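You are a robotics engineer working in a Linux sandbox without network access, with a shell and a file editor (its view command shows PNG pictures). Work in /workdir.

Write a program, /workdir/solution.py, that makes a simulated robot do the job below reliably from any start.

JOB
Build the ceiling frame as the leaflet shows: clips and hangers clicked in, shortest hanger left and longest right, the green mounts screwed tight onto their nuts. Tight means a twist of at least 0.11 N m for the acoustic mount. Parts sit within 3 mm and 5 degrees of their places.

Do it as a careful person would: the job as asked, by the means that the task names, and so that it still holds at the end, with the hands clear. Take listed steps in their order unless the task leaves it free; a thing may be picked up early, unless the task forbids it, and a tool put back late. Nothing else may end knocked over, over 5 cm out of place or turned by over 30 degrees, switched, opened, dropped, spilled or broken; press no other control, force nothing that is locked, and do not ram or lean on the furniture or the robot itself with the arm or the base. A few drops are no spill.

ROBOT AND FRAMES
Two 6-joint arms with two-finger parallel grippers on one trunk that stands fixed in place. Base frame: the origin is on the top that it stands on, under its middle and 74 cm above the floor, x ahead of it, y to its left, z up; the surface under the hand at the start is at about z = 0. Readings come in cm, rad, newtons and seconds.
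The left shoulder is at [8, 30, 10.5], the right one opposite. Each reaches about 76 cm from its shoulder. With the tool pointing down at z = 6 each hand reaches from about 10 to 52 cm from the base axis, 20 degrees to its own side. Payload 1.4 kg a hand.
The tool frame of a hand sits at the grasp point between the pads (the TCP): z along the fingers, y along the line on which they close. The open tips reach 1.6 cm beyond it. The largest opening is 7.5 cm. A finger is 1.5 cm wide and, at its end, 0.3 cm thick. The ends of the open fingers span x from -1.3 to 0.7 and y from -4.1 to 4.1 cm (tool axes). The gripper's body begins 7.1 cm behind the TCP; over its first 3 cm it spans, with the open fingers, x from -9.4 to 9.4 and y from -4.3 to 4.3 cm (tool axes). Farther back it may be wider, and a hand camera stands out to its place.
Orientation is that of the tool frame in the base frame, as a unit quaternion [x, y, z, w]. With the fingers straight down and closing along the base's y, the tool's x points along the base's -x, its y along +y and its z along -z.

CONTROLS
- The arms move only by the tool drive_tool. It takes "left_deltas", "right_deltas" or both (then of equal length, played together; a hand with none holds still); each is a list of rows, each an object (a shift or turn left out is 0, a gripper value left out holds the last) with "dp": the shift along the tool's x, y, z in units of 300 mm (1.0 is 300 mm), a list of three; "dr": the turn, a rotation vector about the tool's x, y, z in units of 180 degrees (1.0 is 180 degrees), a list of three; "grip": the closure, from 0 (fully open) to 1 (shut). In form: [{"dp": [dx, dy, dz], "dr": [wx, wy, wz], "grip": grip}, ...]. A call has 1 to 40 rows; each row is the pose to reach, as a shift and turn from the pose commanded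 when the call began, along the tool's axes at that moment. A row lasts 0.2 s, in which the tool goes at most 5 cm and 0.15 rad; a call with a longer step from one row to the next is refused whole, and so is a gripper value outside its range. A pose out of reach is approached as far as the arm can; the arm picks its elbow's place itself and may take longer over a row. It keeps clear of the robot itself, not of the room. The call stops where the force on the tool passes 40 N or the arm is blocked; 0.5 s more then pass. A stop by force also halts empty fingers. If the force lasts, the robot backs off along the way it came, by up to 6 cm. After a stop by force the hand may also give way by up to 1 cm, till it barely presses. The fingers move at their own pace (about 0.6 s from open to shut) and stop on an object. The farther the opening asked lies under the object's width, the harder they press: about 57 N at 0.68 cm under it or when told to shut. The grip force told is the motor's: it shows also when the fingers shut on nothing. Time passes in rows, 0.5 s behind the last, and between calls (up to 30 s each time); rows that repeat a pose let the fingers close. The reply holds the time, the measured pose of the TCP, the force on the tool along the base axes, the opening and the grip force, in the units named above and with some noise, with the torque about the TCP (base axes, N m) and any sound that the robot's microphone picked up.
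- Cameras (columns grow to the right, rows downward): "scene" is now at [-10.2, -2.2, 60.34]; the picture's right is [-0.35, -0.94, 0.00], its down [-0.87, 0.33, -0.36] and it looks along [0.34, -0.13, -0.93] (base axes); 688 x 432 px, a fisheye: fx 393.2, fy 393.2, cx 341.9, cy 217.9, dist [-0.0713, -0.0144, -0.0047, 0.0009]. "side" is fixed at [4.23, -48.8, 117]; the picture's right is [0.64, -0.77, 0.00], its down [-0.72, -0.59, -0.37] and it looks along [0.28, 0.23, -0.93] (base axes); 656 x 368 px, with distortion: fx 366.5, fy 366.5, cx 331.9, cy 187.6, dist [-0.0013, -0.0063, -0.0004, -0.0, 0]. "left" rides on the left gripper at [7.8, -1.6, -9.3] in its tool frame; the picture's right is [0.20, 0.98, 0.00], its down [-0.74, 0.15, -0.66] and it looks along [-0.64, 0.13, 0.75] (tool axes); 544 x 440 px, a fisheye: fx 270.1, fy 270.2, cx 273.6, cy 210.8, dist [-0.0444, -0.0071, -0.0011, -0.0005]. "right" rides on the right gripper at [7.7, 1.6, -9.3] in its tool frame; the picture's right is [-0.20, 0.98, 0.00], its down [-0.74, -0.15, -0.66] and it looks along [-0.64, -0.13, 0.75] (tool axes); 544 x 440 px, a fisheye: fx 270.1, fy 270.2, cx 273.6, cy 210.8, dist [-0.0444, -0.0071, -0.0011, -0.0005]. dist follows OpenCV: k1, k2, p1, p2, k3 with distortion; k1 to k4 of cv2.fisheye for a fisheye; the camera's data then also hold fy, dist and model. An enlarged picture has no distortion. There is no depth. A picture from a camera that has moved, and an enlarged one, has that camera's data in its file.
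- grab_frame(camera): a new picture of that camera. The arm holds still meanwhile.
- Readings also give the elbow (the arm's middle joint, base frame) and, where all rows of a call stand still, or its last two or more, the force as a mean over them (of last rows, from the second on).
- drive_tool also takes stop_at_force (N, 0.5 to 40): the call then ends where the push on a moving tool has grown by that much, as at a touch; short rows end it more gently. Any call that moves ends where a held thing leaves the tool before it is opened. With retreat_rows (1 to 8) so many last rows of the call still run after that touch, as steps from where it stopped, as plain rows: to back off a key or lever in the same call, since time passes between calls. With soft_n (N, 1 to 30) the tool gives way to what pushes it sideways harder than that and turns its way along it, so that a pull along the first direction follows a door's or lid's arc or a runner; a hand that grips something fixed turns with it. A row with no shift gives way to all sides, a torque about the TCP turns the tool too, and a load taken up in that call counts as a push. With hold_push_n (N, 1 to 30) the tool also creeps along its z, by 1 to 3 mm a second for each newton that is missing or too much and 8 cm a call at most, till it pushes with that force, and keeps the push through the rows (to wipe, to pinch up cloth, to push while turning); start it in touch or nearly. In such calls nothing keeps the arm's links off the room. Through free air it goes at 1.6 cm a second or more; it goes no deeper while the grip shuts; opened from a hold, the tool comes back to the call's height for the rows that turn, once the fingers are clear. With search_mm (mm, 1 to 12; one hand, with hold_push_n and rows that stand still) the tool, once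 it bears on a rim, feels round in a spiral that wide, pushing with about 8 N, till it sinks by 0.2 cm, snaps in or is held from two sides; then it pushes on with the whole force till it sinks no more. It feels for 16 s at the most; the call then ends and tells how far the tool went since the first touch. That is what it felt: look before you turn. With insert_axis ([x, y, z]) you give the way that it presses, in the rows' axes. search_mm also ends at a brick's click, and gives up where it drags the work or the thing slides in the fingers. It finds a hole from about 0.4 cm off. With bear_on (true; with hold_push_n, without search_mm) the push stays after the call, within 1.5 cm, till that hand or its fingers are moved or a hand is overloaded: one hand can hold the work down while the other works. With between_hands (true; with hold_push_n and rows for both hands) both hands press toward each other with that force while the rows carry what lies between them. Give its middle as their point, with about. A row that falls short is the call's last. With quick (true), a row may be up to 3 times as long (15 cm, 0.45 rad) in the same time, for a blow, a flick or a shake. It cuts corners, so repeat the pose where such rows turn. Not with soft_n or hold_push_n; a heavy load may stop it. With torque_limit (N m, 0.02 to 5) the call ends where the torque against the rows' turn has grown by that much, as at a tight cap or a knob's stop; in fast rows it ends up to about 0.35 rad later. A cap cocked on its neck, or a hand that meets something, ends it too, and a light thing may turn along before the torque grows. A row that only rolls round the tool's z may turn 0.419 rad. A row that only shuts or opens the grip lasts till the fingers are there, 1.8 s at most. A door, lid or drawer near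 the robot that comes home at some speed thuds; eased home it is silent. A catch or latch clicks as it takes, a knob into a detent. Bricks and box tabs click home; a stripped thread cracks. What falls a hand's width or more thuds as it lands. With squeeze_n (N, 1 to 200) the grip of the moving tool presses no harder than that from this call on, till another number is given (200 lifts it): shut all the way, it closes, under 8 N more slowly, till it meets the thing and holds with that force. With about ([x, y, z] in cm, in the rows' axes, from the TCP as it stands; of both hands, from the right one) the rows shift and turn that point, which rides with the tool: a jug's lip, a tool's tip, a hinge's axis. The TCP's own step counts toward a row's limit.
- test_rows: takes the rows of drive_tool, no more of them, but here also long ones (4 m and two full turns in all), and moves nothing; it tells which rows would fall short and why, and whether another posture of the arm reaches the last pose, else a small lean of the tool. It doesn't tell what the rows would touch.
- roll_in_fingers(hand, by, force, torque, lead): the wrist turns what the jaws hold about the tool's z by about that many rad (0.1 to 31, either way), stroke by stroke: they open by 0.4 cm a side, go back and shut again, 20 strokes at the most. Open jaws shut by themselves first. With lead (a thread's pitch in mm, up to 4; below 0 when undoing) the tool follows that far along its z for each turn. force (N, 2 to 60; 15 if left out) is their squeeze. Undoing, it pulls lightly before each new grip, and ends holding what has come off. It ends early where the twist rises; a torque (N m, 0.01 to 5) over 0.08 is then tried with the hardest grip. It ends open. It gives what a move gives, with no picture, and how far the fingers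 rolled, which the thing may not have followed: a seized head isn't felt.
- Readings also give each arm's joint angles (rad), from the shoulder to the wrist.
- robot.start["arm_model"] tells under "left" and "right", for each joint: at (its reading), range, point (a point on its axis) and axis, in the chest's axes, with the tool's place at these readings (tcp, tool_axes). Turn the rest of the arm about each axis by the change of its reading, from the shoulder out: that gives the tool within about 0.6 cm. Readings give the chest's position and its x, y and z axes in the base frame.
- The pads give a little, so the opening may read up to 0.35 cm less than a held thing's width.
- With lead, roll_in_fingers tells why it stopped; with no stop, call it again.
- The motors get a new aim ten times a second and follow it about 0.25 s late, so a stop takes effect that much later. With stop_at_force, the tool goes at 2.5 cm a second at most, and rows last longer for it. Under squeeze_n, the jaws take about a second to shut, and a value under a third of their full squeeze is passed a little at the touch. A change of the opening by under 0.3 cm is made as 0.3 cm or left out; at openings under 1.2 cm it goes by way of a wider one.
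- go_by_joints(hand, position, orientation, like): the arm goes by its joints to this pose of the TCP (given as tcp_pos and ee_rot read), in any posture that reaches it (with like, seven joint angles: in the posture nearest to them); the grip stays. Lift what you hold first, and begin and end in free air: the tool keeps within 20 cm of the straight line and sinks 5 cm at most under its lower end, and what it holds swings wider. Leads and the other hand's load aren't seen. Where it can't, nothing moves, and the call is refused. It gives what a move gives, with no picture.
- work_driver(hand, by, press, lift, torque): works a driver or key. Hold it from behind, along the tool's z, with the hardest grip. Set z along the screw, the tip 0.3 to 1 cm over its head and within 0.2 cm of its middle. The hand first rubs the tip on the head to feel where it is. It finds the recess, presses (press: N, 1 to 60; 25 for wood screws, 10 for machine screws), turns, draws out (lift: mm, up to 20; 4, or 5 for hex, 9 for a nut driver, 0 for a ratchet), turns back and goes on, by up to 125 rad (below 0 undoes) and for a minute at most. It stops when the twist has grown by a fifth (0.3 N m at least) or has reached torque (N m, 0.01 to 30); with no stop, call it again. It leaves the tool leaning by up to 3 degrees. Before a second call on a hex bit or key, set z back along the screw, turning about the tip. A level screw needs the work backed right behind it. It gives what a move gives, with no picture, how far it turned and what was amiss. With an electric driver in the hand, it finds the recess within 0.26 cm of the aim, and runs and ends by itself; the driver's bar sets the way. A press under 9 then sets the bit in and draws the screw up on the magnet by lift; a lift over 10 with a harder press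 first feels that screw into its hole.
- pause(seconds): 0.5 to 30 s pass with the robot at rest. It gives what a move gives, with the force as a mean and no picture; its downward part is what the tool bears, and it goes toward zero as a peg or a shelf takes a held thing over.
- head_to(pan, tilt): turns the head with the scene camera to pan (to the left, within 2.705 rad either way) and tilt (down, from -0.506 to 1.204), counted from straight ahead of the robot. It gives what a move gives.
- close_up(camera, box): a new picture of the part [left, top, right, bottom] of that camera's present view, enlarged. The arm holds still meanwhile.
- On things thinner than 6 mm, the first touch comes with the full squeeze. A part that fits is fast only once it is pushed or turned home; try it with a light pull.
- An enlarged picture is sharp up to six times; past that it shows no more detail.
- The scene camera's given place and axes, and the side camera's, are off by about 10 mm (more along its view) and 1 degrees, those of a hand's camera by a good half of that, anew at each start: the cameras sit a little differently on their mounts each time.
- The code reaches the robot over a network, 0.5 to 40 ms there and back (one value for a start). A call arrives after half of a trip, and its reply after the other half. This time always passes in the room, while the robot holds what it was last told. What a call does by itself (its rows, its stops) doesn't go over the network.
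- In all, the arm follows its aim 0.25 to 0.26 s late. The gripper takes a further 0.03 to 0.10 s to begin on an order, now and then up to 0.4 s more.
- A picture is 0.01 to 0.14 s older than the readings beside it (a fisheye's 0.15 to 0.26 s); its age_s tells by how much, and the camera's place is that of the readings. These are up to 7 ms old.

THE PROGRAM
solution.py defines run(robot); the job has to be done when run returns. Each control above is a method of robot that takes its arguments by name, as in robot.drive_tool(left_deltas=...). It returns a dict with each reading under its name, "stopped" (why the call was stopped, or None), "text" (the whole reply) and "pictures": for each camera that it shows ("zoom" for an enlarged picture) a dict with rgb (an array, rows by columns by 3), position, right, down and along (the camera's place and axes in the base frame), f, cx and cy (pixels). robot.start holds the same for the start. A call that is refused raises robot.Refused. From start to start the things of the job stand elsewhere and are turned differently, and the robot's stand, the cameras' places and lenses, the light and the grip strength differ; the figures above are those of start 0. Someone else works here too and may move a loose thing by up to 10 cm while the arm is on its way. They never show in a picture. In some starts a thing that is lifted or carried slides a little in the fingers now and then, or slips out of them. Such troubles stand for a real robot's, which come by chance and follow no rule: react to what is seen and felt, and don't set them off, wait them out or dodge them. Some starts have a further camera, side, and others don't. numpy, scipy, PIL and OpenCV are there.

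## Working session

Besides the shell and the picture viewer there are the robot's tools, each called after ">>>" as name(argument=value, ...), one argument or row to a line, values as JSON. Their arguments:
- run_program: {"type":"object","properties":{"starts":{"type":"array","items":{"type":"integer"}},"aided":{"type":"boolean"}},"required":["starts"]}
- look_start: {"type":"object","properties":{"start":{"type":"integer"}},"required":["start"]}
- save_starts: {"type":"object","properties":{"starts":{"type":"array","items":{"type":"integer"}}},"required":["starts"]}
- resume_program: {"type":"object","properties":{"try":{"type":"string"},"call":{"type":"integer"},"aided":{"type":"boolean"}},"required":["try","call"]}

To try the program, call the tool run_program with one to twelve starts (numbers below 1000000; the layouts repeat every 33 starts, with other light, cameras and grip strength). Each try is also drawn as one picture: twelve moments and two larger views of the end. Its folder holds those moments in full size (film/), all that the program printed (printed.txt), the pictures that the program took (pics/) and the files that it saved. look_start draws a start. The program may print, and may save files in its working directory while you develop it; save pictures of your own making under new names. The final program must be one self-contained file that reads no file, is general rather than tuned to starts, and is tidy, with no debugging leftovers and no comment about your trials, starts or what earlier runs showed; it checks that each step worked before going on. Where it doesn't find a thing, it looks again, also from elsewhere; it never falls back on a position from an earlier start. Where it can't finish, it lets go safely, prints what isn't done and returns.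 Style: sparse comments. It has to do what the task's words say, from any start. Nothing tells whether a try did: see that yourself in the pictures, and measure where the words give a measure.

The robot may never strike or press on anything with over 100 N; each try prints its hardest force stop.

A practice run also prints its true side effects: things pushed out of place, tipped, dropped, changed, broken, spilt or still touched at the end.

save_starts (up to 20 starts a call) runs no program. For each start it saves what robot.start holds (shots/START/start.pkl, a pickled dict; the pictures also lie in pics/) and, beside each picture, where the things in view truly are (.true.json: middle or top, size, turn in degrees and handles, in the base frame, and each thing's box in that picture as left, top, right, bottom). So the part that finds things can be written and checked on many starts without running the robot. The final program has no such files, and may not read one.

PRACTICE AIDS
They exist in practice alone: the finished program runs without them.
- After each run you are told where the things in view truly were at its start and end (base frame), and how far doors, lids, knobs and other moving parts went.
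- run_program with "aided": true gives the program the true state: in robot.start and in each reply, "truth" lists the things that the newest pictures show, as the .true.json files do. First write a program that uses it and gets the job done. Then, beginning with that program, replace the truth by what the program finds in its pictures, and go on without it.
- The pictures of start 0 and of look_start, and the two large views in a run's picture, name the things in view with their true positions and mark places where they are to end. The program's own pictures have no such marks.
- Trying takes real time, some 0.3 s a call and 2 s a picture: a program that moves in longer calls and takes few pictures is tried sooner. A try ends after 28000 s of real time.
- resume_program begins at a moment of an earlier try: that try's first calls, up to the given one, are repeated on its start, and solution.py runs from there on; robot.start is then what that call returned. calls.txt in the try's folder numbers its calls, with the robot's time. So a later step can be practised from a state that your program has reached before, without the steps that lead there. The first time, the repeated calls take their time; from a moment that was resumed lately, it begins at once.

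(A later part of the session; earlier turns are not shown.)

```bash
cd /workdir && cp -r src /tmp/src_bak7 && cat src/70_job.py src/80_skills.py
```

```text
# ---------------------------------------------------------------- finding things and getting about

class Worker:
    def __init__(self, robot):
        self.link = Link(robot)
        self.head = Head(self.link)
        self.arms = [Arm(self.link, name) for name in ('left', 'right')]
        self.table = Table()
        self.random = np.random.default_rng(0)
        self.watched = self.aim_of_head = self.before = None

    def other(self, arm):
        return self.arms[self.arms[0] is arm]

    def withdraw(self, arm):
        """Backs the hand off: upward or, with empty fingers, along them if that is clearer."""
        ways = [(4, 0), (3, 0.5), (2, 0.5)] + ([] if arm.held else [(3, 1.5), (2, 3), (0.3, 4)])
        tools = np.array([[shift(z=up * t) @ arm.tool() @ shift(z=-back * t) for t in (0.2, 0.5, 1)]
                          for up, back in ways])
        q = arm.solve(tools)
        room = clearance(arm, q, self.table.obstacles(), arm.read('grip_width'), arm.held).sum(1)
        spare = np.minimum(room_in_joints(q), (q[..., 2] - 0.35) / 4).min(1)
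        arm.go(tools[(room + 50 * np.minimum(spare, 0)).argmax(), -1], step=1.0)

    def travel(self, arm, goal, opening=None):
        obstacles = self.table.obstacles(arm=self.other(arm))
        widest = max(arm.read('grip_width'), opening or 0)
        if clearance(arm, arm.q(), obstacles, widest, arm.held) < 0.4:
            self.withdraw(arm)
        for _ in range(3):
            path = route(arm, goal, obstacles, widest, self.random)
            if path is None:
                self.withdraw(arm)
            elif stopped := arm.follow(path, opening=opening)['stopped']:
                raise Trouble(f'the {arm.name} arm was stopped: {stopped}')
            elif gap(arm.read_tool(), chain(arm.base, goal)[-1])[0] < 2.0:
                return
        raise Trouble(f'the {arm.name} arm does not get through')

    def tucked(self, arm):
        """Folded up over the table, in line with the head's sight where parts may lie beyond."""
        outward = self.table.jig is not None and arm.side * self.table.jig[1, 3] > -12
        return np.array([(1.0 if outward else 0.3) * arm.side, -0.3, 1.8, 1.3, 0, 0])

    def park(self, arm):
        if np.abs(arm.q() - self.tucked(arm)).max() > 0.1:
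            self.travel(arm, self.tucked(arm))

    def park_both(self):
        for arm in self.arms:
            self.park(arm)

    def arm_bodies(self):
        return [(arm.silhouette(), np.eye(4)) for arm in self.arms]

    def find_jig(self):
        table = self.table
        for arm in self.arms:
            arm.follow([arm.q(), self.tucked(arm)])
        for y in (0, 25, -25, 45, -45):
            look = self.head.look_at(36, y, 200)
            scan = Scan(look.view, look.camera, (10, 65, y - 55, y + 55))
            for _, spot in scan.best(JIG, np.arange(-30, 31, 2) * DEG, 2):
                fit = look.find(JIG, spot, spread((1.5, 1.5, 0.02), (0.05, 0.05, 2)), self.arm_bodies(), 3)
                if fit.score > 0.45 and fit.count > 400:
                    table.jig = flat(*fit.world[:2, 3], heading(fit.world))
                    look.learn(fit, table.jig, FIXED)
                    look = self.head.look_at(table.jig[0, 3] + 25, table.jig[1, 3], 200)
                    self.learn_from_jig(look, self.arm_bodies())
                    behind = table.jig @ shift(17.2) @ turn('y', 32 * DEG)
                    table.leaflet = look.find(LEAFLET, behind, spread((0.5, 2, 0.5), 1.5), self.arm_bodies(), 4).world
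                    return
        raise Trouble('the jig is not to be seen')

    def learn_from_jig(self, look, bodies=(), searches=1):
        fit = look.find(self.table.frame, self.table.jig, FIXED, bodies, searches)
        good = fit.score > 0.36 and fit.count > 150 and fit.surprise < 8
        if good:
            look.learn(fit, self.table.jig, FIXED)
        return fit if good else None

    def viewpoints(self, arm, aim, near, far, swing=15, along=(0, 0, -1)):
        """Joint angles from which the hand camera sees aim past the fingers; those that look along first."""
        yaw, out, aside, roll = self.random.uniform((-swing, -50, -30, -115), (swing, 15, 30, 115), (1500, 4)).T * DEG
        bearing = np.arctan2(*(aim - arm.base[:3, 3])[1::-1])
        tools = turn('z', bearing + yaw) @ turn('y', out) @ turn('x', aside) @ turn('z', roll) @ DOWN
        cameras = tools @ arm.mount @ turn('x', 10 * DEG)
        tools[:, :3, 3] = aim - cameras[:, :3, 2] * self.random.uniform(near, far, (1500, 1)) - cameras[:, :3, 3]
        q = arm.solve(tools)
        good = (room_in_joints(q) > 0.12) & (q[:, 2] > 0.4) & (tools[:, 2, 3] > 8) & (cameras[:, 2, 2] < -0.5)
        q = q[good][np.argsort(-cameras[good, :3, 2] @ along)]
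        return q[clearance(arm, q, self.table.obstacles(arm=self.other(arm)), 7.5) > 4] if len(q) else q

    def view(self, aim, near, far, along=(0, 0, -1)):
        """Takes a hand to where its camera looks at aim; returns the arm, or None if neither gets there."""
        nearer_first = sorted(self.arms, key=lambda arm: -arm.side * aim[1])
        for (swing, farther), arm in itertools.product(((15, 0), (150, 6)), nearer_first):
            self.park(self.other(arm))
            q = self.viewpoints(arm, aim, near, far + farther, swing, along)[:20]
            if len(q):
                self.calibrate(arm)
                way = np.abs(q - arm.q()).sum(1)
                self.travel(arm, q[(way + 9 * (way < 0.7)).argmin()], 7.5)
                return arm

    def calibrate(self, arm):
        """Finds the hand camera's place from the fingers, and the arm's errors from views of the jig."""
        if arm.ready:
            return
        near = np.clip(apply(inv(self.table.jig), [arm.base[:3, 3]]), (0, -7, 2), (0, 7, 2))
        q = self.viewpoints(arm, apply(self.table.jig, near)[0], 24, 40)
        apart = np.abs(q - np.median(q, 0)).sum(1)
        apart, views, eyes = apart.max() - apart + 9, 0, []
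        for _ in range(10):
            goal = q[apart.argmax()]
            apart = np.minimum(apart, np.abs(q - goal).sum(1))
            self.travel(arm, goal, 6.0)
            if eyes is not None:
                eyes = None if arm.find_fingers(eyes) else eyes
            look = arm.look(apply(self.table.jig, JIG.starts))
            views += self.learn_from_jig(look, searches=4 if views < 3 else 2) is not None
            if views >= 5 and eyes is None:
                arm.ready = True
                return
        raise Trouble(f'the {arm.name} hand camera does not find its bearings')

    def missing(self):
        """The kinds of which fewer parts are known than the frame needs."""
        needed = [kind for step in STEPS for kind, _ in step]
        known = [part.kind for part in self.table.loose + self.table.fitted]
        return [kind for kind in dict.fromkeys(needed)
                if sum(k in kind.family for k in known) < sum(k in kind.family for k in needed)]

    def search(self, candidates, closer, arms=()):
        """Adds the missing parts among the candidates that a closer picture bears out."""
        table = self.table
        for first in candidates[:24]:
            if first.kind in self.missing() and not any(overlap(first, known) for known in table.loose):
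                rivals = [part for part in candidates if part.kind in first.kind.family
                          and np.linalg.norm(part.middle() - first.middle()) < 2.5][:4]
                look = closer(first.middle() + (first.corners() - first.middle()) * 1.3)
                fits = [(fit.score, part) for part in rivals
                        if (fit := recognise(look, part, [*arms, *table.bodies()], 0.3, 0.04))]
                for part in best_first(fits)[:1]:
                    if not any(overlap(part, known) for known in table.loose):
                        table.loose.append(part)

    def confirm(self):
        """Looks with the hand cameras at the parts that are vaguely known, and forgets what is not there."""
        table = self.table
        while vague := [part for part in table.loose if part.vague]:
            first = max(vague, key=lambda part: part.middle()[1])
            far = 24 if first.kind in CHANNELS else 18
            for _ in range(2):
                arm = self.view(first.middle(), far, far + 10)
                for part in vague if arm else ():
                    if part.vague and (part is first or arm.has_in_view(part)):
                        fit = recognise(arm.look(part.corners(), 50), part, table.bodies(but=part), 0.6)
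                        part.vague = not (fit and table.has_room_for(part))
                if not first.vague:
                    break
            else:
                table.loose.remove(first)

    def watch(self, part):
        """Takes a picture of the way that a part is to go, against which it shows up should it fall."""
        if part is not self.watched:
            self.park_both()
            self.watched, self.aim_of_head = part, (part.middle()[:2] + self.table.jig[:2, 3]) / 2
            self.before = self.head.look_at(*self.aim_of_head, 200)

    def examine(self, part, spot):
        """Looks at a spot from three sides; returns how well it shows the part, any way up, and in which pose."""
        size = part.kind.shape.radius
        corners = spot + (0.7 * size + 3) * np.array(list(itertools.product(SIDES, SIDES, (0.5, -0.5))))
        self.park_both()
        self.head.look_at(*spot[:2])
        looks = [self.head.zoom(corners)]
        looks[0].riders = looks[0].cover(self.arm_bodies())
        for side in SIDES:
            if arm := self.view(spot, 20 + size, 30 + size, (0.1, 0.35 * side, -0.93)):
                looks.append(arm.look(corners, 70))
        for look in looks:
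            if fit := self.learn_from_jig(look):
                look.camera, look.cov = self.table.jig @ inv(fit.pose), spread(0.06, 0.1)
        return find_fallen(looks[::-1], part.kind, spot, self.table.bodies(), self.random)

    def search_spots(self, part, spots, least):
        """Takes a missing part to be at that of the spots which shows it best."""
        best = least, None
        for spot in spots:
            if best[0] < 0.35:
                score, pose = self.examine(part, spot)
                if score > best[0] and self.table.has_room_for(Part(part.kind, None, pose)):
                    best = score, pose
        if best[1] is not None:
            part.settle(best[1])
            part.lost = part.vague = False
            self.table.loose.append(part)

    def search_by_clutter(self, hunt):
        self.search_spots(hunt.part, hunt.strays(self.table), 0.25)

    def search_by_change(self, hunt):
        part, spots = hunt.part, []
        if part is self.watched:
            self.park_both()
            after = self.head.look_at(*self.aim_of_head, 200)
            spots = changed_spots(self.before, after, self.table, part, self.arm_bodies())
        self.search_spots(part, [*spots[:1], part.middle(), *spots[1:3]], 0.25)

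    def search_by_hand(self, hunt):
        table = self.table
        aim, on_jig = hunt.next_aim()
        if on_jig:
            self.search_spots(hunt.part, [aim], 0.3)
        elif arm := self.view(aim, 24, 36):
            look = arm.look([aim], 150)
            hunt.rule_out(look, table.bodies(), 42, 0.15)
            self.search(spot_parts(look, table, self.missing(), table.bodies(), hunt.part is not None, aim),
                        lambda points: arm.look(points, 50))
            self.confirm()

    def search_by_head(self, hunt):
        table, (x, y) = self.table, self.table.jig[:2, 3]
        tiles = [(x - 8, y)] + [(u, y + v) for v in (22, 48, -22, -48) for u in (18, 50)]
        if hunt.part:
            near = hunt.part.middle()[:2]
            tiles = [near] + sorted(tiles, key=lambda tile: np.linalg.norm(tile - near))
        self.park_both()
        for tile in tiles:
            if self.missing():
                look, arms = self.head.look_at(*tile), self.arm_bodies()
                if len(self.head.calibration.poses) < 6:
                    self.learn_from_jig(look, arms)
                hunt.rule_out(look, arms + table.bodies(), 100, 0.3)
                self.search(spot_parts(look, table, self.missing(), arms + table.bodies(), hunt.part is not None),
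                            self.head.zoom, arms)
        self.confirm()

    def survey(self, lost=None):
        """Looks over the table for all missing parts, or for a lost one from its last place outward."""
        hunt, by_hand = Hunt(self.table, lost), [self.search_by_hand, self.search_by_clutter]
        searches = [self.search_by_head, *by_hand[:1] * 29]
        if lost:
            searches = [self.search_by_change, *by_hand * 3, self.search_by_head, *by_hand[::-1] * 5] * 3
        for search in searches:
            if lost.kind in self.missing() if lost else self.missing():
                attempt(search, hunt)
# ---------------------------------------------------------------- handling

PATIENCE = 36
TIGHT = 0.5  # N m as read; well over what is asked plus the wrist's own friction

# Ways in for a part's lower end: outward, up, tilt in degrees
CLIP_WAY = [(0.35, 3.6, 6), (0.35, 3.5, 12), (0.35, 3.0, 12), (0.35, 2.6, 12), (0.35, 2.35, 12), (0, 2.35, 12),
            (-0.3, 2.35, 12), (-0.6, 2.35, 12), (-0.6, 2.35, 12), (-0.6, 2.25, 8), (-0.6, 2.1, 4),
            (-0.6, 1.9, 0), (-0.5, 1.5, 0), (-0.2, 1.1, 0), (0, 0.7, 0), (0, 0.4, 0)]
CHANNEL_WAY = [(-0.3, 1.7, 2), (-0.5, 1.6, 4), (-0.5, 1.6, 4), (-0.5, 1.2, 4), (-0.5, 0.8, 4), (-0.5, 0.45, 4),
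               (-0.5, 0.45, 4), (-0.1, 0.45, 4), (0.3, 0.45, 4), (0.75, 0.45, 4), (0.75, 0.45, 4), (0.75, 0.45, 2.6),
               (0.75, 0.4, 1.3), (0.75, 0.3, 0), (0.75, 0.3, 0), (0.35, 0.3, 0), (0, 0.3, 0)]


class Builder(Worker):
    def __init__(self, robot):
        super().__init__(robot)
        self.patience, self.lost = PATIENCE, {}

    def sight(self, arm, part):
        """Finds a loose part with the hand camera; returns its pose as the arm has to aim at it."""
        look, bodies = arm.look(part.corners(), 70), self.table.bodies(but=part)
        slides = np.linspace(-10, 10, 9) if part.kind in CHANNELS else ()
        fits = [look.find(part.kind.shape, part.pose @ shift(x), part.doubt(far, 7 * far), bodies, searches)
                for x, far, searches in [(0, 0.4, 1), (0, 1.1, 3)] + [(x, 1.1, 1) for x in slides]]
        fit = max(fits, key=lambda fit: fit.score + 0.03 * (fit is fits[0]) + 0.01 * fit.proof * (len(slides) > 0))
        if fit.score < 0.31 or fit.count < 60 or fit.proof < (-4 if len(slides) else -18):
            raise Lost(part)
        part.lay(fit.world)
        part.vague = False
        return look.seen(fit)

    def look_at_held(self, arm, points=()):
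        """Measures how the part sits in the fingers, in a picture that also takes in points."""
        part = arm.held
        look = arm.look(np.vstack([part.corners(arm.tool() @ part.in_hand), *points]), 70)
        fits, doubt = [], spread((0.25, 0.06, 0.25), (0.4 if part.kind in CHANNELS else 1.5, 3, 1.5))
        for widening in (1, 12):
            fits.append(look.view.locate(part.kind.shape, inv(arm.eye()) @ part.in_hand,
                                         moved(doubt * widening, inv(part.in_hand)), look.riders, 2 + widening // 4))
            if fits[0].score > 0.48:
                break
        fit = fits[-1] if fits[-1].score > fits[0].score + 0.04 else fits[0]
        if fit.score < 0.33:
            part.grasp = Grasp(part.grasp.pose, part.grasp.width, False, 2)
            raise Trouble(f'the {part.kind.name} is not seen in the fingers')
        part.in_hand = arm.eye() @ fit.pose
        look.riders.append((part.kind.shape, fit.pose, 0.1))
        return look

    def pick(self, arm, part, grasp):
        kind, tool = part.kind, part.pose @ grasp.pose
        opening = opening_for(arm, [tool, tool @ shift(z=-1), tool @ BACK], grasp.width, self.table.obstacles([part]))
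        opening = opening or grasp.width + 1.1
        self.travel(arm, arm.solve(tool @ BACK), opening)
        for back in (2, 0):
            seen = self.sight(arm, part)
            if np.greater(gap(tool, part.pose @ grasp.pose), (1.0, 8)).any():
                return
            there = arm.reach(seen @ grasp.pose @ shift(z=-back), step=0.7, within=0.15 + back / 10)
        if not there:
            raise Trouble(f'the fingers do not get to the {kind.name}')
        tool = arm.tool()
        width = arm.grip(0, squeeze_n=200)
        if width < 0.3 or abs(width - grasp.width + 0.1) > (1.5 if grasp.rough else 0.35):
            arm.grip(opening)
            raise Lost(part)
        part.in_hand, part.grasp, part.width, arm.held = inv(tool) @ seen, grasp, width, part
        part.in_hand[1, 3] -= apply(part.in_hand, [grasp.pose[:3, 3]])[0, 1]
        self.withdraw(arm)
        if not grasp.rough:
            self.look_at_held(arm)

    def let_go(self, arm, more):
        part = arm.release()
        arm.grip(min(arm.read('grip_width') + more, 7.5))
        part.vague = True
        self.withdraw(arm)

    def put_down(self, arm, pose, rest):
        part = arm.held
        self.travel(arm, arm.solve(shift(z=2) @ pose @ inv(part.in_hand) @ shift(z=-1)))
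        if not part.grasp.rough:
            self.look_at_held(arm)
        goal = pose @ inv(part.in_hand)
        arm.reach(shift(z=1.2) @ goal, within=0.5)
        arm.go(shift(z=0.6) @ goal, step=0.4)
        met = arm.feel_down(2.2)
        log('DOWN', met, (arm.tool() - goal)[:3, 3])
        part.rest, part.lost = rest, rest is None
        self.let_go(arm, 2.2)
        part.lay(part.pose)

    def find_frame(self, look):
        fit = look.find(self.table.frame, self.table.jig, FIXED, (), 2)
        if fit.score < 0.3 and fit.count > 60:
            raise Trouble('the jig is not seen from the hand')
        look.learn(fit, self.table.jig, FIXED)
        return fit.pose

    def aim(self, arm, place):
        """The tool pose, as the arm has to aim, that has the held part at its place in the jig."""
        part, table = arm.held, self.table
        look = self.look_at_held(arm, [part.corners(table.jig @ place)])
        frame = self.find_frame(look)
        if part.kind is MOUNT:
            hanger = min(table.fitted, key=lambda other: gap(other.place, place)[0] + 99 * (other.kind not in HANGERS))
            fit = look.view.locate(hanger.kind.shape, frame @ hanger.place, spread((0.15, 0.08, 0.04), 0.5), look.riders)
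            frame = fit.pose @ inv(hanger.place) if fit.score > 0.4 else frame
        goal = look.camera @ frame @ place @ inv(part.in_hand)
        if not np.isfinite(effort(arm, goal)):
            raise Trouble(f'the {part.kind.name} cannot be fitted as it is held')
        return goal

    def line_up(self, arm, place):
        """Brings the held part to just over its place; returns the tool pose that has it home."""
        part, entry = arm.held, arm.held.kind.entry
        self.travel(arm, arm.solve(shift(z=entry + 1.5) @ self.table.jig @ place @ inv(part.in_hand)))
        goal = self.aim(arm, place)
        for _ in range(4):
            arm.reach(shift(z=entry + 0.5) @ goal, step=0.7, within=0.07)
            goal = self.aim(arm, place)
            off = (arm.tool() @ part.in_hand - goal @ part.in_hand)[:3, 3]
            log('LINEUP', off, untwist(arm.tool() @ inv(goal))[3:] / DEG)
            if np.hypot(*off[:2]) < 0.15 and gap(arm.tool(), goal)[1] < 1.5:
                break
        return goal

    def hook_in(self, arm, goal, end, way):
        """Tilts the held part, lays its lower end against what it fits to, and rights it there."""
        held = arm.held.in_hand
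        ways = [np.array([goal @ held @ shift(s * (end + out), 0, up) @ turn('y', s * tilt * DEG)
                          @ shift(-s * end) @ inv(held) for out, up, tilt in way]) for s in SIDES]
        arm.trace(max(ways, key=lambda tools: min(room_in_joints(arm.solve(tools)).min(), 0.1)
                      + 0.01 * self.random.random()))

    def press_home(self, arm, snaps):
        """Pushes harder and harder till one more snap is heard."""
        q, force = arm.q(), 0
        while self.link.snaps == snaps and force < 42:
            force += 6
            if arm.push(q, force - 6, force)['stopped']:
                break
        else:
            arm.push(q, force, 0)
        log('PRESS', force, self.link.snaps > snaps)
        if self.link.snaps == snaps:
            raise Trouble(f'the {arm.held.kind.name} does not click in')

    def inspect(self, arm, part, place):
        """Checks that a part lies at its place; where it does not, notes how it lies."""
        table, home = self.table, self.table.jig @ place
        look = arm.look(part.corners(home), 90)
        riders = list(look.riders)
        look.riders.append((part.kind.shape, inv(look.camera) @ home, 0.1))
        frame = self.find_frame(look)
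        fit = look.view.locate(part.kind.shape, frame @ place, spread(0.3, 2), riders + [(table.frame, frame, 0)], 3)
        log('INSPECT', part.kind.name, '%.2f' % fit.score, fit.count, deg(untwist(inv(frame @ place) @ fit.pose)))
        if fit.score < 0.33:
            raise Lost(part)
        part.pose = table.jig @ inv(frame) @ fit.pose
        ends = [(s * part.kind.shape.high[0], 0, 1) for s in SIDES]
        if np.abs(apply(inv(home) @ part.pose, ends) - ends)[:, 1:].max() > 0.55:
            raise Trouble(f'the {part.kind.name} does not lie in its place')

    def seat(self, arm, turned):
        """Lowers the held part into its place and clicks it in if it clicks."""
        kind, snaps = arm.held.kind, self.link.snaps
        goal = self.line_up(arm, turned)
        if kind is CLIP:
            self.hook_in(arm, goal, 2.45, CLIP_WAY)
        elif kind in CHANNELS:
            self.hook_in(arm, goal, kind.shape.high[0], CHANNEL_WAY)
        else:
            arm.go(shift(z=1.1 if kind is MOUNT else 0.6) @ goal, step=0.3)
        arm.feel_down(2.0)
        log('SEATED', (arm.tool() - goal)[:3, 3])
        if kind is MOUNT and (arm.tool() - goal)[2, 3] > 0.7:
            arm.feel_round(goal)
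            log('SEARCHED', (arm.tool() - goal)[:3, 3])
        if (arm.tool() - goal)[2, 3] > (0.7 if kind is MOUNT else 0.45) and self.link.snaps == snaps:
            raise Trouble(f'the {kind.name} does not go in')
        if kind is CLIP or kind in HANGERS:
            self.press_home(arm, snaps)

    def fit(self, arm, pose, place):
        """Puts the held part into a place, which it is to fill in this pose."""
        part, turned = arm.held, inv(self.table.jig) @ pose
        try:
            self.seat(arm, turned)
        except Trouble as trouble:
            if part.kind is MOUNT and isinstance(trouble, Blocked):
                part.tried += [other for _, other in STEPS[-1] if other[2, 3] <= place[2, 3]]
            if arm.held:
                self.withdraw(arm)
            raise
        part.rest = None
        self.let_go(arm, 1.0)
        if part.kind in CHANNELS:
            self.inspect(arm, part, turned)
        self.table.fit_in(part, place)

    def find_on_rod(self, arm, part):
        """The axis of a mount as the arm has to aim at it, and the mount's height over its nut."""
        look = arm.look(part.corners(), 110)
        seat = self.find_frame(look) @ part.place
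        fit = look.view.locate(MOUNT.shape, seat @ shift(z=0.2), spread(0.15, (0.3, 0.3, 0.01)), look.riders)
        if fit.score < 0.3:
            raise Trouble('the mount is not seen on its rod')
        log('MOUNT', arm.name, '%.2f' % fit.score, (inv(seat) @ fit.pose)[:3, 3], 'eye', inv(seat)[:3, 3])
        return shift(*look.seen(fit)[:3, 3]), (inv(seat) @ fit.pose)[2, 3]

    def tighten(self, arm, axis):
        """Turns on in small steps; tells whether the twist got high enough."""
        for _ in range(20):
            arm.trace([axis @ turn('z', -1.5 * DEG) @ inv(axis) @ arm.tool()] * 4)
            if arm.read('wrist_torque')[2] > TIGHT:
                return True
        return False

    def screw_down(self, part):
        """Turns a mount down its rod, stroke by stroke, till it is tight or is found not to be on the thread."""
        table = self.table
        tools, arm = max(((turning_range(arm, part.pose, table.obstacles([part])), arm) for arm in self.arms),
                         key=lambda pair: len(pair[0]))
        if len(tools) < 6:
            raise Trouble('there is no room to turn the mount')
        self.prepare(arm)
        self.travel(arm, arm.solve(shift(z=1.5) @ tools[0] @ shift(z=-1.5)), 5.6)
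        axis, height = self.find_on_rod(arm, part)
        shorter = any(place[2, 3] < part.place[2, 3] for _, place in table.undone())
        if height < 0.24 and shorter and not part.turned and not any(place is part.place for place in part.tried):
            return table.take_out(part)
        tools = shift(*(axis - part.pose)[:3, 3] - (0, 0, 0.15)) @ tools
        arm.reach(tools[0], step=0.7, within=0.2)
        stiff, stiff_strokes = False, 0
        while not part.fast and part.turned < 7 * 360 and stiff_strokes < 8:
            if abs(arm.grip(0, squeeze_n=40 if stiff else 16) - 3.7) > 0.3:
                break
            if stiff:
                part.fast, stiff = self.tighten(arm, axis), False
                stiff_strokes += 1
            else:
                stiff = bool(arm.trace([*tools[1:], tools[-1]], torque_limit=0.15)['stopped'])
            at = gap(tools, arm.tool())[1].argmin()
            part.turned += 6 * at + 1
            arm.grip(4.9)
            if not part.fast:
                arm.trace([*tools[at::-1], tools[0]])
        log('TURNED', part.turned, part.fast)
        arm.grip(5.6, squeeze_n=200)
        self.withdraw(arm)
        if not part.fast:
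            if part.turned >= 7 * 360:
                table.take_out(part)
            raise Trouble('the mount does not get tight')

    def prepare(self, arm):
        """Clears the way for an arm and calibrates it; tells whether plans made for it before still hold."""
        ready = arm.ready
        self.park(self.other(arm))
        self.calibrate(arm)
        return ready

    def recount(self, kind):
        """Looks anew at the parts like one that is lacking, and then for it."""
        self.patience -= PATIENCE // 3
        for part in self.table.loose:
            part.vague |= part.kind in kind.family
        self.confirm()
        self.survey(self.lost.get(kind))

    def advance(self):
        """Does the next thing that the frame needs."""
        table = self.table
        for part in table.loose:
            if part.lost:
                table.loose.remove(part)
                self.lost[part.kind] = part
                return self.survey(part)
        for part in table.fitted:
            if not part.fast:
                return self.screw_down(part)
        kind = table.undone()[0][0]
        holder = next((arm for arm in self.arms if arm.held), None)
        parts = [holder.held] if holder else [part for part in table.loose if part.kind is kind]
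        if not parts:
            return self.recount(kind)
        parts = [part for part in parts if part.rest is None] or parts
        hop = next_hop(table, self.arms, parts, self.random)
        if hop is None and holder:
            return self.put_down(holder, *spot_aside(table, holder, self.random))
        hop = hop or snatch(table, self.arms, parts[0], self.random)
        log('HOP', describe(hop))
        if hop is None:
            parts[0].lost = True
            self.patience -= PATIENCE // 6
            raise Trouble(f'no way is found to take the {kind.name}')
        self.watch(hop.part)
        try:
            if hop.place is not None and holder:
                self.fit(holder, hop.pose, hop.place)
            elif holder:
                self.put_down(holder, hop.pose, hop.rest)
            elif self.prepare(hop.arm):
                self.pick(hop.arm, hop.part, hop.grasp)
        except Trouble:
            hop.arm.failed.append((hop.pose if holder else hop.part.pose) @ hop.grasp.pose)
            raise

    def finish(self):
        """Sets down what is still held and takes the hands clear."""
        for arm in self.arms:
            if arm.held:
                attempt(self.put_down, arm, *spot_aside(self.table, arm, self.random))
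            attempt(self.park, arm)

    def build(self):
        self.find_jig()
        attempt(self.survey)
        while (left := len(self.table.undone())) and self.patience > 0:
            attempt(self.advance)
            self.patience = PATIENCE if len(self.table.undone()) < left else self.patience - 1
        self.finish()


def attempt(action, *arguments):
    try:
        action(*arguments)
    except Trouble as trouble:
        print('Setback:', trouble)


def run(robot):
    builder = Builder(robot)
    attempt(builder.build)
    undone = [kind.name for kind, _ in builder.table.undone()]
    print('Not done: ' + ', '.join(undone) if undone else 'The ceiling frame is built.')
```

```bash
cd /workdir && cat src/30_kinematics.py src/40_arm.py
```

```text
# ---------------------------------------------------------------- kinematics

JOINT_AXES = 'zyyyxz'
LINKS = [shift(2, 0, 10.5), shift(z=26.4), shift(z=25.22), shift(z=7.41), shift(), shift(4.39, 0, 16.62)]
LOW = np.array([-2.5, -1.53, 0.1, -1.29, -1.53, -2.055])
HIGH = np.array([2.5, 2.05, 2.8, 1.776, 1.53, 2.055])
STIFFNESS = np.array([80, 80, 80, 10, 10, 10.0])  # N m / rad


def chain(base, q):
    """The frame behind each joint, and last the tool's."""
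    frames, T = [], base
    for i, axis in enumerate(JOINT_AXES):
        frames.append(T @ turn(axis, q[..., i]))
        T = frames[-1] @ LINKS[i]
    return frames + [T]


def joints(base, tool):
    """Joint angles for tool poses; the elbow's angle is 0 where they are too far."""
    W = inv(base) @ tool @ inv(LINKS[5])
    x, y, z = np.moveaxis(W[..., :3, 3], -1, 0)
    swing = np.arctan2(y, x)
    W = turn('z', -swing) @ W
    pitch = np.arctan2(W[..., 0, 2], W[..., 2, 2]) % (2 * np.pi)
    lean = -np.arcsin(np.clip(W[..., 1, 2], -1, 1))
    roll = np.arctan2(W[..., 1, 0], W[..., 1, 1])
    out, up = np.hypot(x, y) - 2 - 7.41 * np.sin(pitch), z - 10.5 - 7.41 * np.cos(pitch)
    elbow = np.arccos(np.clip((out ** 2 + up ** 2 - 26.4 ** 2 - 25.22 ** 2) / (2 * 26.4 * 25.22), -1, 1))
    shoulder = np.arctan2(out, up) - np.arctan2(25.22 * np.sin(elbow), 26.4 + 25.22 * np.cos(elbow))
    return np.stack([swing, shoulder, elbow, pitch - shoulder - elbow, lean, roll], -1)


def room_in_joints(q):
    return np.minimum(q - LOW, HIGH - q).min(-1)


def gravity_torques(q):
    frames = chain(np.eye(4), q)
    at = [T[..., :3, 3] for T in frames]
    weights = [(1, 1.4, (at[1] + at[2]) / 2), (2, 1.0, (at[2] + at[3]) / 2), (3, 0.45, at[4]),
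               (5, 0.9, apply(frames[6], [[-3, 0, -10]])[..., 0, :])]
    return np.stack([
        sum((frames[j][..., :3, 'xyz'.index(axis)] * np.cross(where - at[j], [0, 0, -0.0981 * mass])).sum(-1)
            for last, mass, where in weights if last >= j)
        for j, axis in enumerate(JOINT_AXES)], -1)


class Calibration:
    """Learns, from where a camera finds itself to be, how it differs from what is read."""

    def __init__(self, model, mean, sigma, noise):
        self.model, self.noise = model, noise
        self.mean, self.stiffness = np.array(mean, float), np.diag(np.asarray(sigma, float) ** -2)
        self.values, self.cov = self.mean.copy(), np.linalg.inv(self.stiffness)
        self.readings, self.poses, self.roots = [], [], []

    def slopes(self, readings):
        poses = self.model(self.values, readings)
        steps = 1e-5 * np.eye(len(self.values))
        return poses, np.stack([untwist(inv(poses) @ self.model(self.values + s, readings)) / 1e-5 for s in steps], -1)

    def predict(self, reading):
        """The camera's pose, and the covariance of that in its own frame."""
        poses, J = self.slopes(reading[None])
        return poses[0], J[0] @ self.cov @ J[0].T + self.noise

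    def fix(self, which, mean, information):
        self.mean[which] = self.values[which] = mean
        self.stiffness[which, which] = information
        self.update()

    def add(self, reading, pose, information):
        information = np.linalg.solve(np.eye(6) + information @ self.noise, information)
        size, axes = np.linalg.eigh((information + information.T) / 2)
        self.readings.append(reading)
        self.poses.append(pose)
        self.roots.append((axes * np.sqrt(np.maximum(size, 0))).T)
        self.update()

    def update(self):
        self.cov = np.linalg.inv(self.stiffness)
        readings, seen, roots = np.array(self.readings), np.array(self.poses), np.array(self.roots)
        for _ in range(2 if self.poses else 0):
            poses, J = self.slopes(readings)
            error = (roots @ untwist(inv(poses) @ seen)[..., None])[..., 0]
            trust = 1 / (1 + (error ** 2).sum(1) / 25) if len(seen) > 8 else np.ones(len(seen))
            J = roots @ J
            self.cov = np.linalg.inv(np.einsum('n,nia,nib->ab', trust, J, J) + self.stiffness)
            self.values += self.cov @ (np.einsum('n,nia,ni->a', trust, J, error)
                                       - self.stiffness @ (self.values - self.mean))
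# ---------------------------------------------------------------- the robot

class Link:
    """Passes calls on to the robot and keeps its last readings."""

    def __init__(self, robot):
        self.robot = robot
        self.start = self.readings = robot.start
        self.snaps = 0

    def __call__(self, name, **arguments):
        try:
            reply = getattr(self.robot, name)(**arguments)
        except self.robot.Refused as refusal:
            raise Trouble(f'{name} was refused: {refusal}')
        if 'left_tcp_pos' in reply:
            self.readings = reply
        self.snaps += 'snap' in reply['text']
        return reply

    def picture(self, camera, points, least, most=170):
        """An enlarged picture that takes in points (camera frame), 2 * least to 2 * most pixels wide."""
        lens = self.start['pictures'][camera]
        points = np.array(points, float)
        off = np.linalg.norm(points[:, :2], axis=1, keepdims=True) + 1e-9
        angle = np.arctan2(off, points[:, 2:])
        size = np.array(lens['rgb'].shape[1::-1])
        uv = points[:, :2] / off * lens['f'] * angle * (1 - 0.05 * angle ** 2) + [lens['cx'], lens['cy']]
        shown = ((uv > 0) & (uv < size)).all(1)
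        uv = uv[shown] if shown.any() else uv.clip(0, size)
        low, high = uv.min(0), uv.max(0)
        half = int(np.clip((high - low).max() / 2 + 12, least, most))
        u, v = map(int, np.clip((low + high) / 2, half, size - half))
        reply = self('close_up', camera=camera, box=[u - half, v - half, u + half, v + half])
        return View(reply['pictures']['zoom'])


class Look:
    """A picture, with what is known of where its camera was and of what rides in front of it."""

    def __init__(self, view, calibration, reading, riders=()):
        self.view, self.calibration, self.reading = view, calibration, reading
        self.riders = list(riders)
        self.camera, self.cov = calibration.predict(reading)

    def cover(self, bodies):
        return self.riders + [(shape, inv(self.camera) @ pose, 0.1) for shape, pose in bodies]

    def sees(self, points, bodies=()):
        """Which points are in the picture and not covered."""
        Q = apply(inv(self.camera), points)
        free = (Q[:, 2] > 1) & self.view.inside(self.view.pixels(Q))
        for other, place, slack in self.cover(bodies):
            free[free] = ~other.hides(inv(place)[:3, 3], apply(inv(place), Q[free]), slack)
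        return free

    def greenness(self, points, bodies):
        """The share of green in a 3 cm square of the picture round each point."""
        red, green, blue = np.moveaxis(self.view.log, 2, 0)
        Q, seen, share = apply(inv(self.camera), points), self.sees(points, bodies), np.zeros(len(points))
        u, v = self.view.pixels(Q[seen]).astype(int).T
        share[seen] = cv2.blur(np.float32(green - np.maximum(red, blue) > 0.15),
                               (int(3 * self.view.f / Q[:, 2].mean()),) * 2)[v, u]
        return share

    def find(self, shape, pose, doubt, bodies=(), searches=1):
        prior = inv(self.camera) @ pose
        own = moved(self.cov, inv(prior))
        fit = self.view.locate(shape, prior, doubt + own, self.cover(bodies), searches)
        blame = own @ np.linalg.solve(doubt + own, untwist(inv(prior) @ fit.pose))
        fit.world = self.camera @ fit.pose @ twist(-blame)
        return fit

    def doubt_after(self, fit, doubt):
        own = moved(self.cov, inv(fit.pose))
        return np.linalg.inv(np.linalg.inv(doubt) + np.linalg.solve(np.eye(6) + fit.information @ own, fit.information))

    def learn(self, fit, pose, doubt):
        A = adjoint(inv(fit.pose))
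        information = np.linalg.solve(np.eye(6) + fit.information @ doubt, fit.information)
        self.calibration.add(self.reading, pose @ inv(fit.pose), A.T @ information @ A)
        self.camera, self.cov = self.calibration.predict(self.reading)

    def seen(self, fit):
        """The body's pose as this camera's arm has to aim at it."""
        return self.camera @ fit.pose


class Head:
    def __init__(self, link):
        self.link = link
        sigma = np.r_[1, 1, 1.5, np.full(3, DEG), np.full(3, 0.3), np.full(3, 0.2 * DEG)]
        self.calibration = Calibration(lambda v, given: twist(v[6:]) @ given @ twist(v[:6]),
                                       np.zeros(12), sigma, spread(0.05, 0.05))

    def look_at(self, x, y, half=150):
        tilt = min(1.2, np.arctan2(62, np.hypot(x + 8, y)))
        self.link('head_to', pan=float(np.arctan2(y, x + 8)), tilt=float(tilt))
        view = self.link.picture('scene', [[0, 0, 1]], half, half)
        self.look = Look(view, self.calibration, view.given)
        return self.look

    def zoom(self, points):
        view = self.link.picture('scene', apply(inv(self.look.camera), points), 40)
        return Look(view, self.calibration, view.given)


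class Arm:
    def __init__(self, link, name):
        self.link, self.name = link, name
        self.side = 1 if name == 'left' else -1
        self.base = shift(6, 30 * self.side)
        self.mount = inv(self.read_tool()) @ camera_pose(link.start['pictures'][name])
        self.held = None
        self.ready = False
        self.failed = []
        # base shift and tilt, joint offsets, joint sag per N m, camera shift and turn
        mean = np.r_[0, 0, 0, np.r_[0, -0.6, 0, np.zeros(6), 0, 0.05, 0, 0.5, 1.0, 0] * DEG, np.zeros(6)]
        sigma = np.r_[1.5, 1.5, 0.6, np.r_[0.6, 0.6, 1.5, np.full(6, 2.2), 0.01, 0.06, 0.1, 0.3, 0.5, 0.5] * DEG,
                      0.45, 0.45, 0.9, np.full(3, 0.5 * DEG)]
        self.calibration = Calibration(self.camera_model, mean, sigma, spread(0.12, 0.25))

    def read(self, what):
        return self.link.readings[f'{self.name}_{what}']

    def read_tool(self):
        T = shift(*self.read('tcp_pos'))
        T[:3, :3] = Rotation.from_quat(self.read('ee_rot')).as_matrix()
        return T

    def q(self):
        return joints(self.base, self.read_tool())

    def frames(self, q, values=None):
        """Where the links truly are at the read angles q."""
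        v = self.calibration.values if values is None else values
        return chain(self.base @ twist(v[:6]), q + v[6:12] + v[12:18] * gravity_torques(q))

    def camera_model(self, values, q):
        return self.frames(q, values)[-1] @ self.mount @ twist(values[18:])

    def tool(self):
        return self.frames(self.q())[-1]

    def eye(self):
        """The camera's true pose in the tool frame."""
        return self.mount @ twist(self.calibration.values[18:])

    def solve(self, tool):
        """The read angles at which the tool truly has this pose."""
        v = self.calibration.values
        q = joints(self.base @ twist(v[:6]), tool) - v[6:12]
        return q - v[12:18] * gravity_torques(q)

    def reluctance(self, tools):
        """A price on tool poses like those in which something has gone wrong."""
        return sum(2.0 * (np.abs(tools - tool) < [0.15, 0.15, 0.15, 1.5]).all((-1, -2)) for tool in self.failed)

    def drive(self, poses, opening=None, origin=None, **options):
        """Plays read poses as rows, counted from origin or else from where the tool is read to be."""
        origin = self.read_tool() if origin is None else origin
        for first in range(0, len(poses), 40):
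            steps = untwist(inv(origin) @ poses[first:first + 40])
            rows = [{'dp': (x[:3] / 30).tolist(), 'dr': (x[3:] / np.pi).tolist()} for x in steps]
            if opening is not None:
                rows[0]['grip'] = float(np.clip(1 - opening / 7.5, 0, 1))
            reply = self.link('drive_tool', **{f'{self.name}_deltas': rows}, **options)
            if self.held and self.read('grip_width') < max(0.4 * self.held.width, 0.2):
                raise Lost(self.release())
            if reply['stopped']:
                break
            origin = poses[first:first + 40][-1]
        return reply

    def follow(self, path, step=4.0, opening=None, **options):
        """Moves through read joint angles, step cm a row at most."""
        poses = chain(self.base, between(path, 0.01))[-1]
        distance, angle = gap(poses[:-1], poses[1:])
        run = np.r_[0, np.cumsum(np.maximum(distance / step, angle / min(7.0, 2.5 * step)))]
        marks = np.linspace(0, run[-1], int(run[-1]) + 2)[1:]
        marks = np.r_[marks[:-1], marks[-1] - 0.3 * marks[0], marks[-1]] if run[-1] > 1 else marks
        q = np.stack([np.interp(marks, run, column) for column in between(path, 0.01).T], 1)
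        return self.drive(chain(self.base, q)[-1], opening, **options)

    def go(self, tool, step=1.5, opening=None, **options):
        """Goes straight toward a true pose."""
        here, aim = self.read_tool(), chain(self.base, self.solve(tool))[-1]
        distance, angle = gap(here, aim)
        rows = int(max(distance / step, angle / (3 * step))) + 1
        fractions = np.r_[np.arange(1, rows + 1) / rows, 1]
        return self.drive(here @ twist(np.outer(fractions, untwist(inv(here) @ aim))), opening, **options)

    def reach(self, tool, step=1.5, within=0.1):
        """Goes to a true pose and corrects what the soft joints leave; tells whether it got there."""
        for _ in range(4):
            reply = self.go(tool, step)
            if self.ease() or reply['stopped']:
                raise Blocked(f'the {self.name} hand has met something')
            off = np.linalg.norm((self.tool() - tool)[:3, 3] * (1, 1, 0.5))
            if off < within or 'out of reach' in reply['text']:
                break
        return off < within + 0.15

    def trace(self, tools, opening=None, **options):
        """Plays true poses as rows."""
        return self.drive(chain(self.base, self.solve(np.array(tools)))[-1], opening, **options)

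    def push(self, q, before, after):
        """Changes the downward force of the tool, which rests at q, by straining the soft joints."""
        frames = chain(self.base, q)
        levers = [T[:3, 'xyz'.index(axis)] @ np.cross(frames[6][:3, 3] - T[:3, 3], (0, 0, -0.01))
                  for T, axis in zip(frames, JOINT_AXES)]
        forces = np.r_[np.linspace(before, after, int(abs(after - before) / 2) + 2), after]
        poses = chain(self.base, q + np.outer(forces, levers / STIFFNESS))[-1]
        return self.drive(poses[1:], origin=poses[0])

    def ease(self):
        """Takes back a push or pull that the tool is left with; tells whether there was one."""
        force = self.read('wrist_force')[2]
        if abs(force) > 7:
            self.push(self.q(), force, 0)
        return abs(force) > 7

    def feel_down(self, most):
        """Lowers the tool till it no longer follows, and eases off; tells whether it met something."""
        top, lag = self.read('tcp_pos')[2], 0
        while lag < 0.7 and top - self.read('tcp_pos')[2] < most:
            before = self.read_tool()
            self.drive(np.array([shift(z=-0.3) @ before] * 2))
            sunk = before[2, 3] - self.read('tcp_pos')[2]
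            lag = lag + 0.3 - sunk if sunk < 0.15 else 0
        if lag >= 0.7:
            self.drive(np.array([shift(z=lag) @ self.read_tool()] * 2))
        return lag >= 0.7

    def feel_round(self, goal):
        """Feels for a hole, pushing straight down."""
        self.drive(np.array([self.read_tool()] * 2), hold_push_n=8, search_mm=4, insert_axis=(-goal[2, :3]).tolist())
        self.ease()

    def release(self):
        part, self.held = self.held, None
        part.pose, part.in_hand = self.tool() @ part.in_hand, None
        return part

    def grip(self, opening, **options):
        self.drive(np.array([self.read_tool()] * 2), opening, **options)
        return self.read('grip_width')

    def look(self, points, least=100):
        """A picture of points, given as the arm would aim at them."""
        view = self.link.picture(self.name, apply(inv(self.tool() @ self.eye()), points), least, 200)
        riders = [(finger_shape(self.read('grip_width')), inv(self.eye()), 0.08),
                  (Shape([box(-9.4, 1, -6, 6, -9, -6.3)]), inv(self.eye()), 0)]
        return Look(view, self.calibration, joints(self.base, view.given @ inv(self.mount)), riders)

    def has_in_view(self, part):
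        camera = self.tool() @ self.eye()
        x, y, z = apply(inv(camera), part.corners()).T
        sight = camera[:3, 3] - part.middle()
        return ((np.abs(x) < 0.9 * z) & (y > -0.8 * z) & (y < 0.15 * z)).all() and np.linalg.norm(sight) < 1.5 * sight[2]

    def find_fingers(self, earlier):
        """Measures the camera's place on the hand; it counts once two pictures agree."""
        view = self.link.picture(self.name, apply(inv(self.mount), [(0, 4, 2), (0, -4, 2), (0, 0, -2)]), 110)
        prior = spread((0.45, 0.45, 0.9), 0.5)
        fit = view.locate(finger_shape(self.read('grip_width')), inv(self.mount), moved(prior, self.mount), (), 4)
        if fit.score > 0.3:
            for other in earlier:
                if gap(fit.pose, other)[0] < 0.08:
                    A = adjoint(inv(fit.pose))
                    mean = (untwist(inv(fit.pose @ self.mount)) + untwist(inv(other @ self.mount))) / 2
                    self.calibration.fix(slice(18, 24), mean, np.linalg.inv(prior) + A.T @ fit.information @ A)
                    return True
            earlier.append(fit.pose)
        return False

    def balls(self, q, opening, held=None):
        """Middles and radii of balls that fill the arm from its elbow on, and what it holds."""
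        frames = self.frames(q)
        hand = hand_balls(opening, self.side)
        if held:
            hand = np.vstack([hand, held.balls_in_hand()])
        elbow, wrist, end = (frames[i][..., None, :3, 3] for i in (2, 3, 4))
        links = [elbow + (wrist - elbow) * t for t in (0, 0.25, 0.5, 0.75, 1)] + [end]
        return np.concatenate(links + [apply(frames[-1], hand[:, :3])], -2), np.r_[np.full(6, 4.5), hand[:, 3]]

    def silhouette(self):
        frames = self.frames(self.q())
        solids = Shape([cylinder(6, 0, 16, 8)]).placed(self.base)
        for i, length in ((1, 26.4), (2, 25.2), (3, 7.4), (5, 17)):
            solids += Shape([cylinder(5.5, -4, length + 2, 8)]).placed(frames[i])
        return Shape(solids + Shape([box(0, 10, -3.5, 3.5, -14, -8)]).placed(frames[6]))


def between(path, step):
    pieces = [np.linspace(a, b, int(np.abs(b - a).max() / step) + 2)[1:] for a, b in zip(path[:-1], path[1:])]
    return np.vstack([path[0]] + pieces)
```

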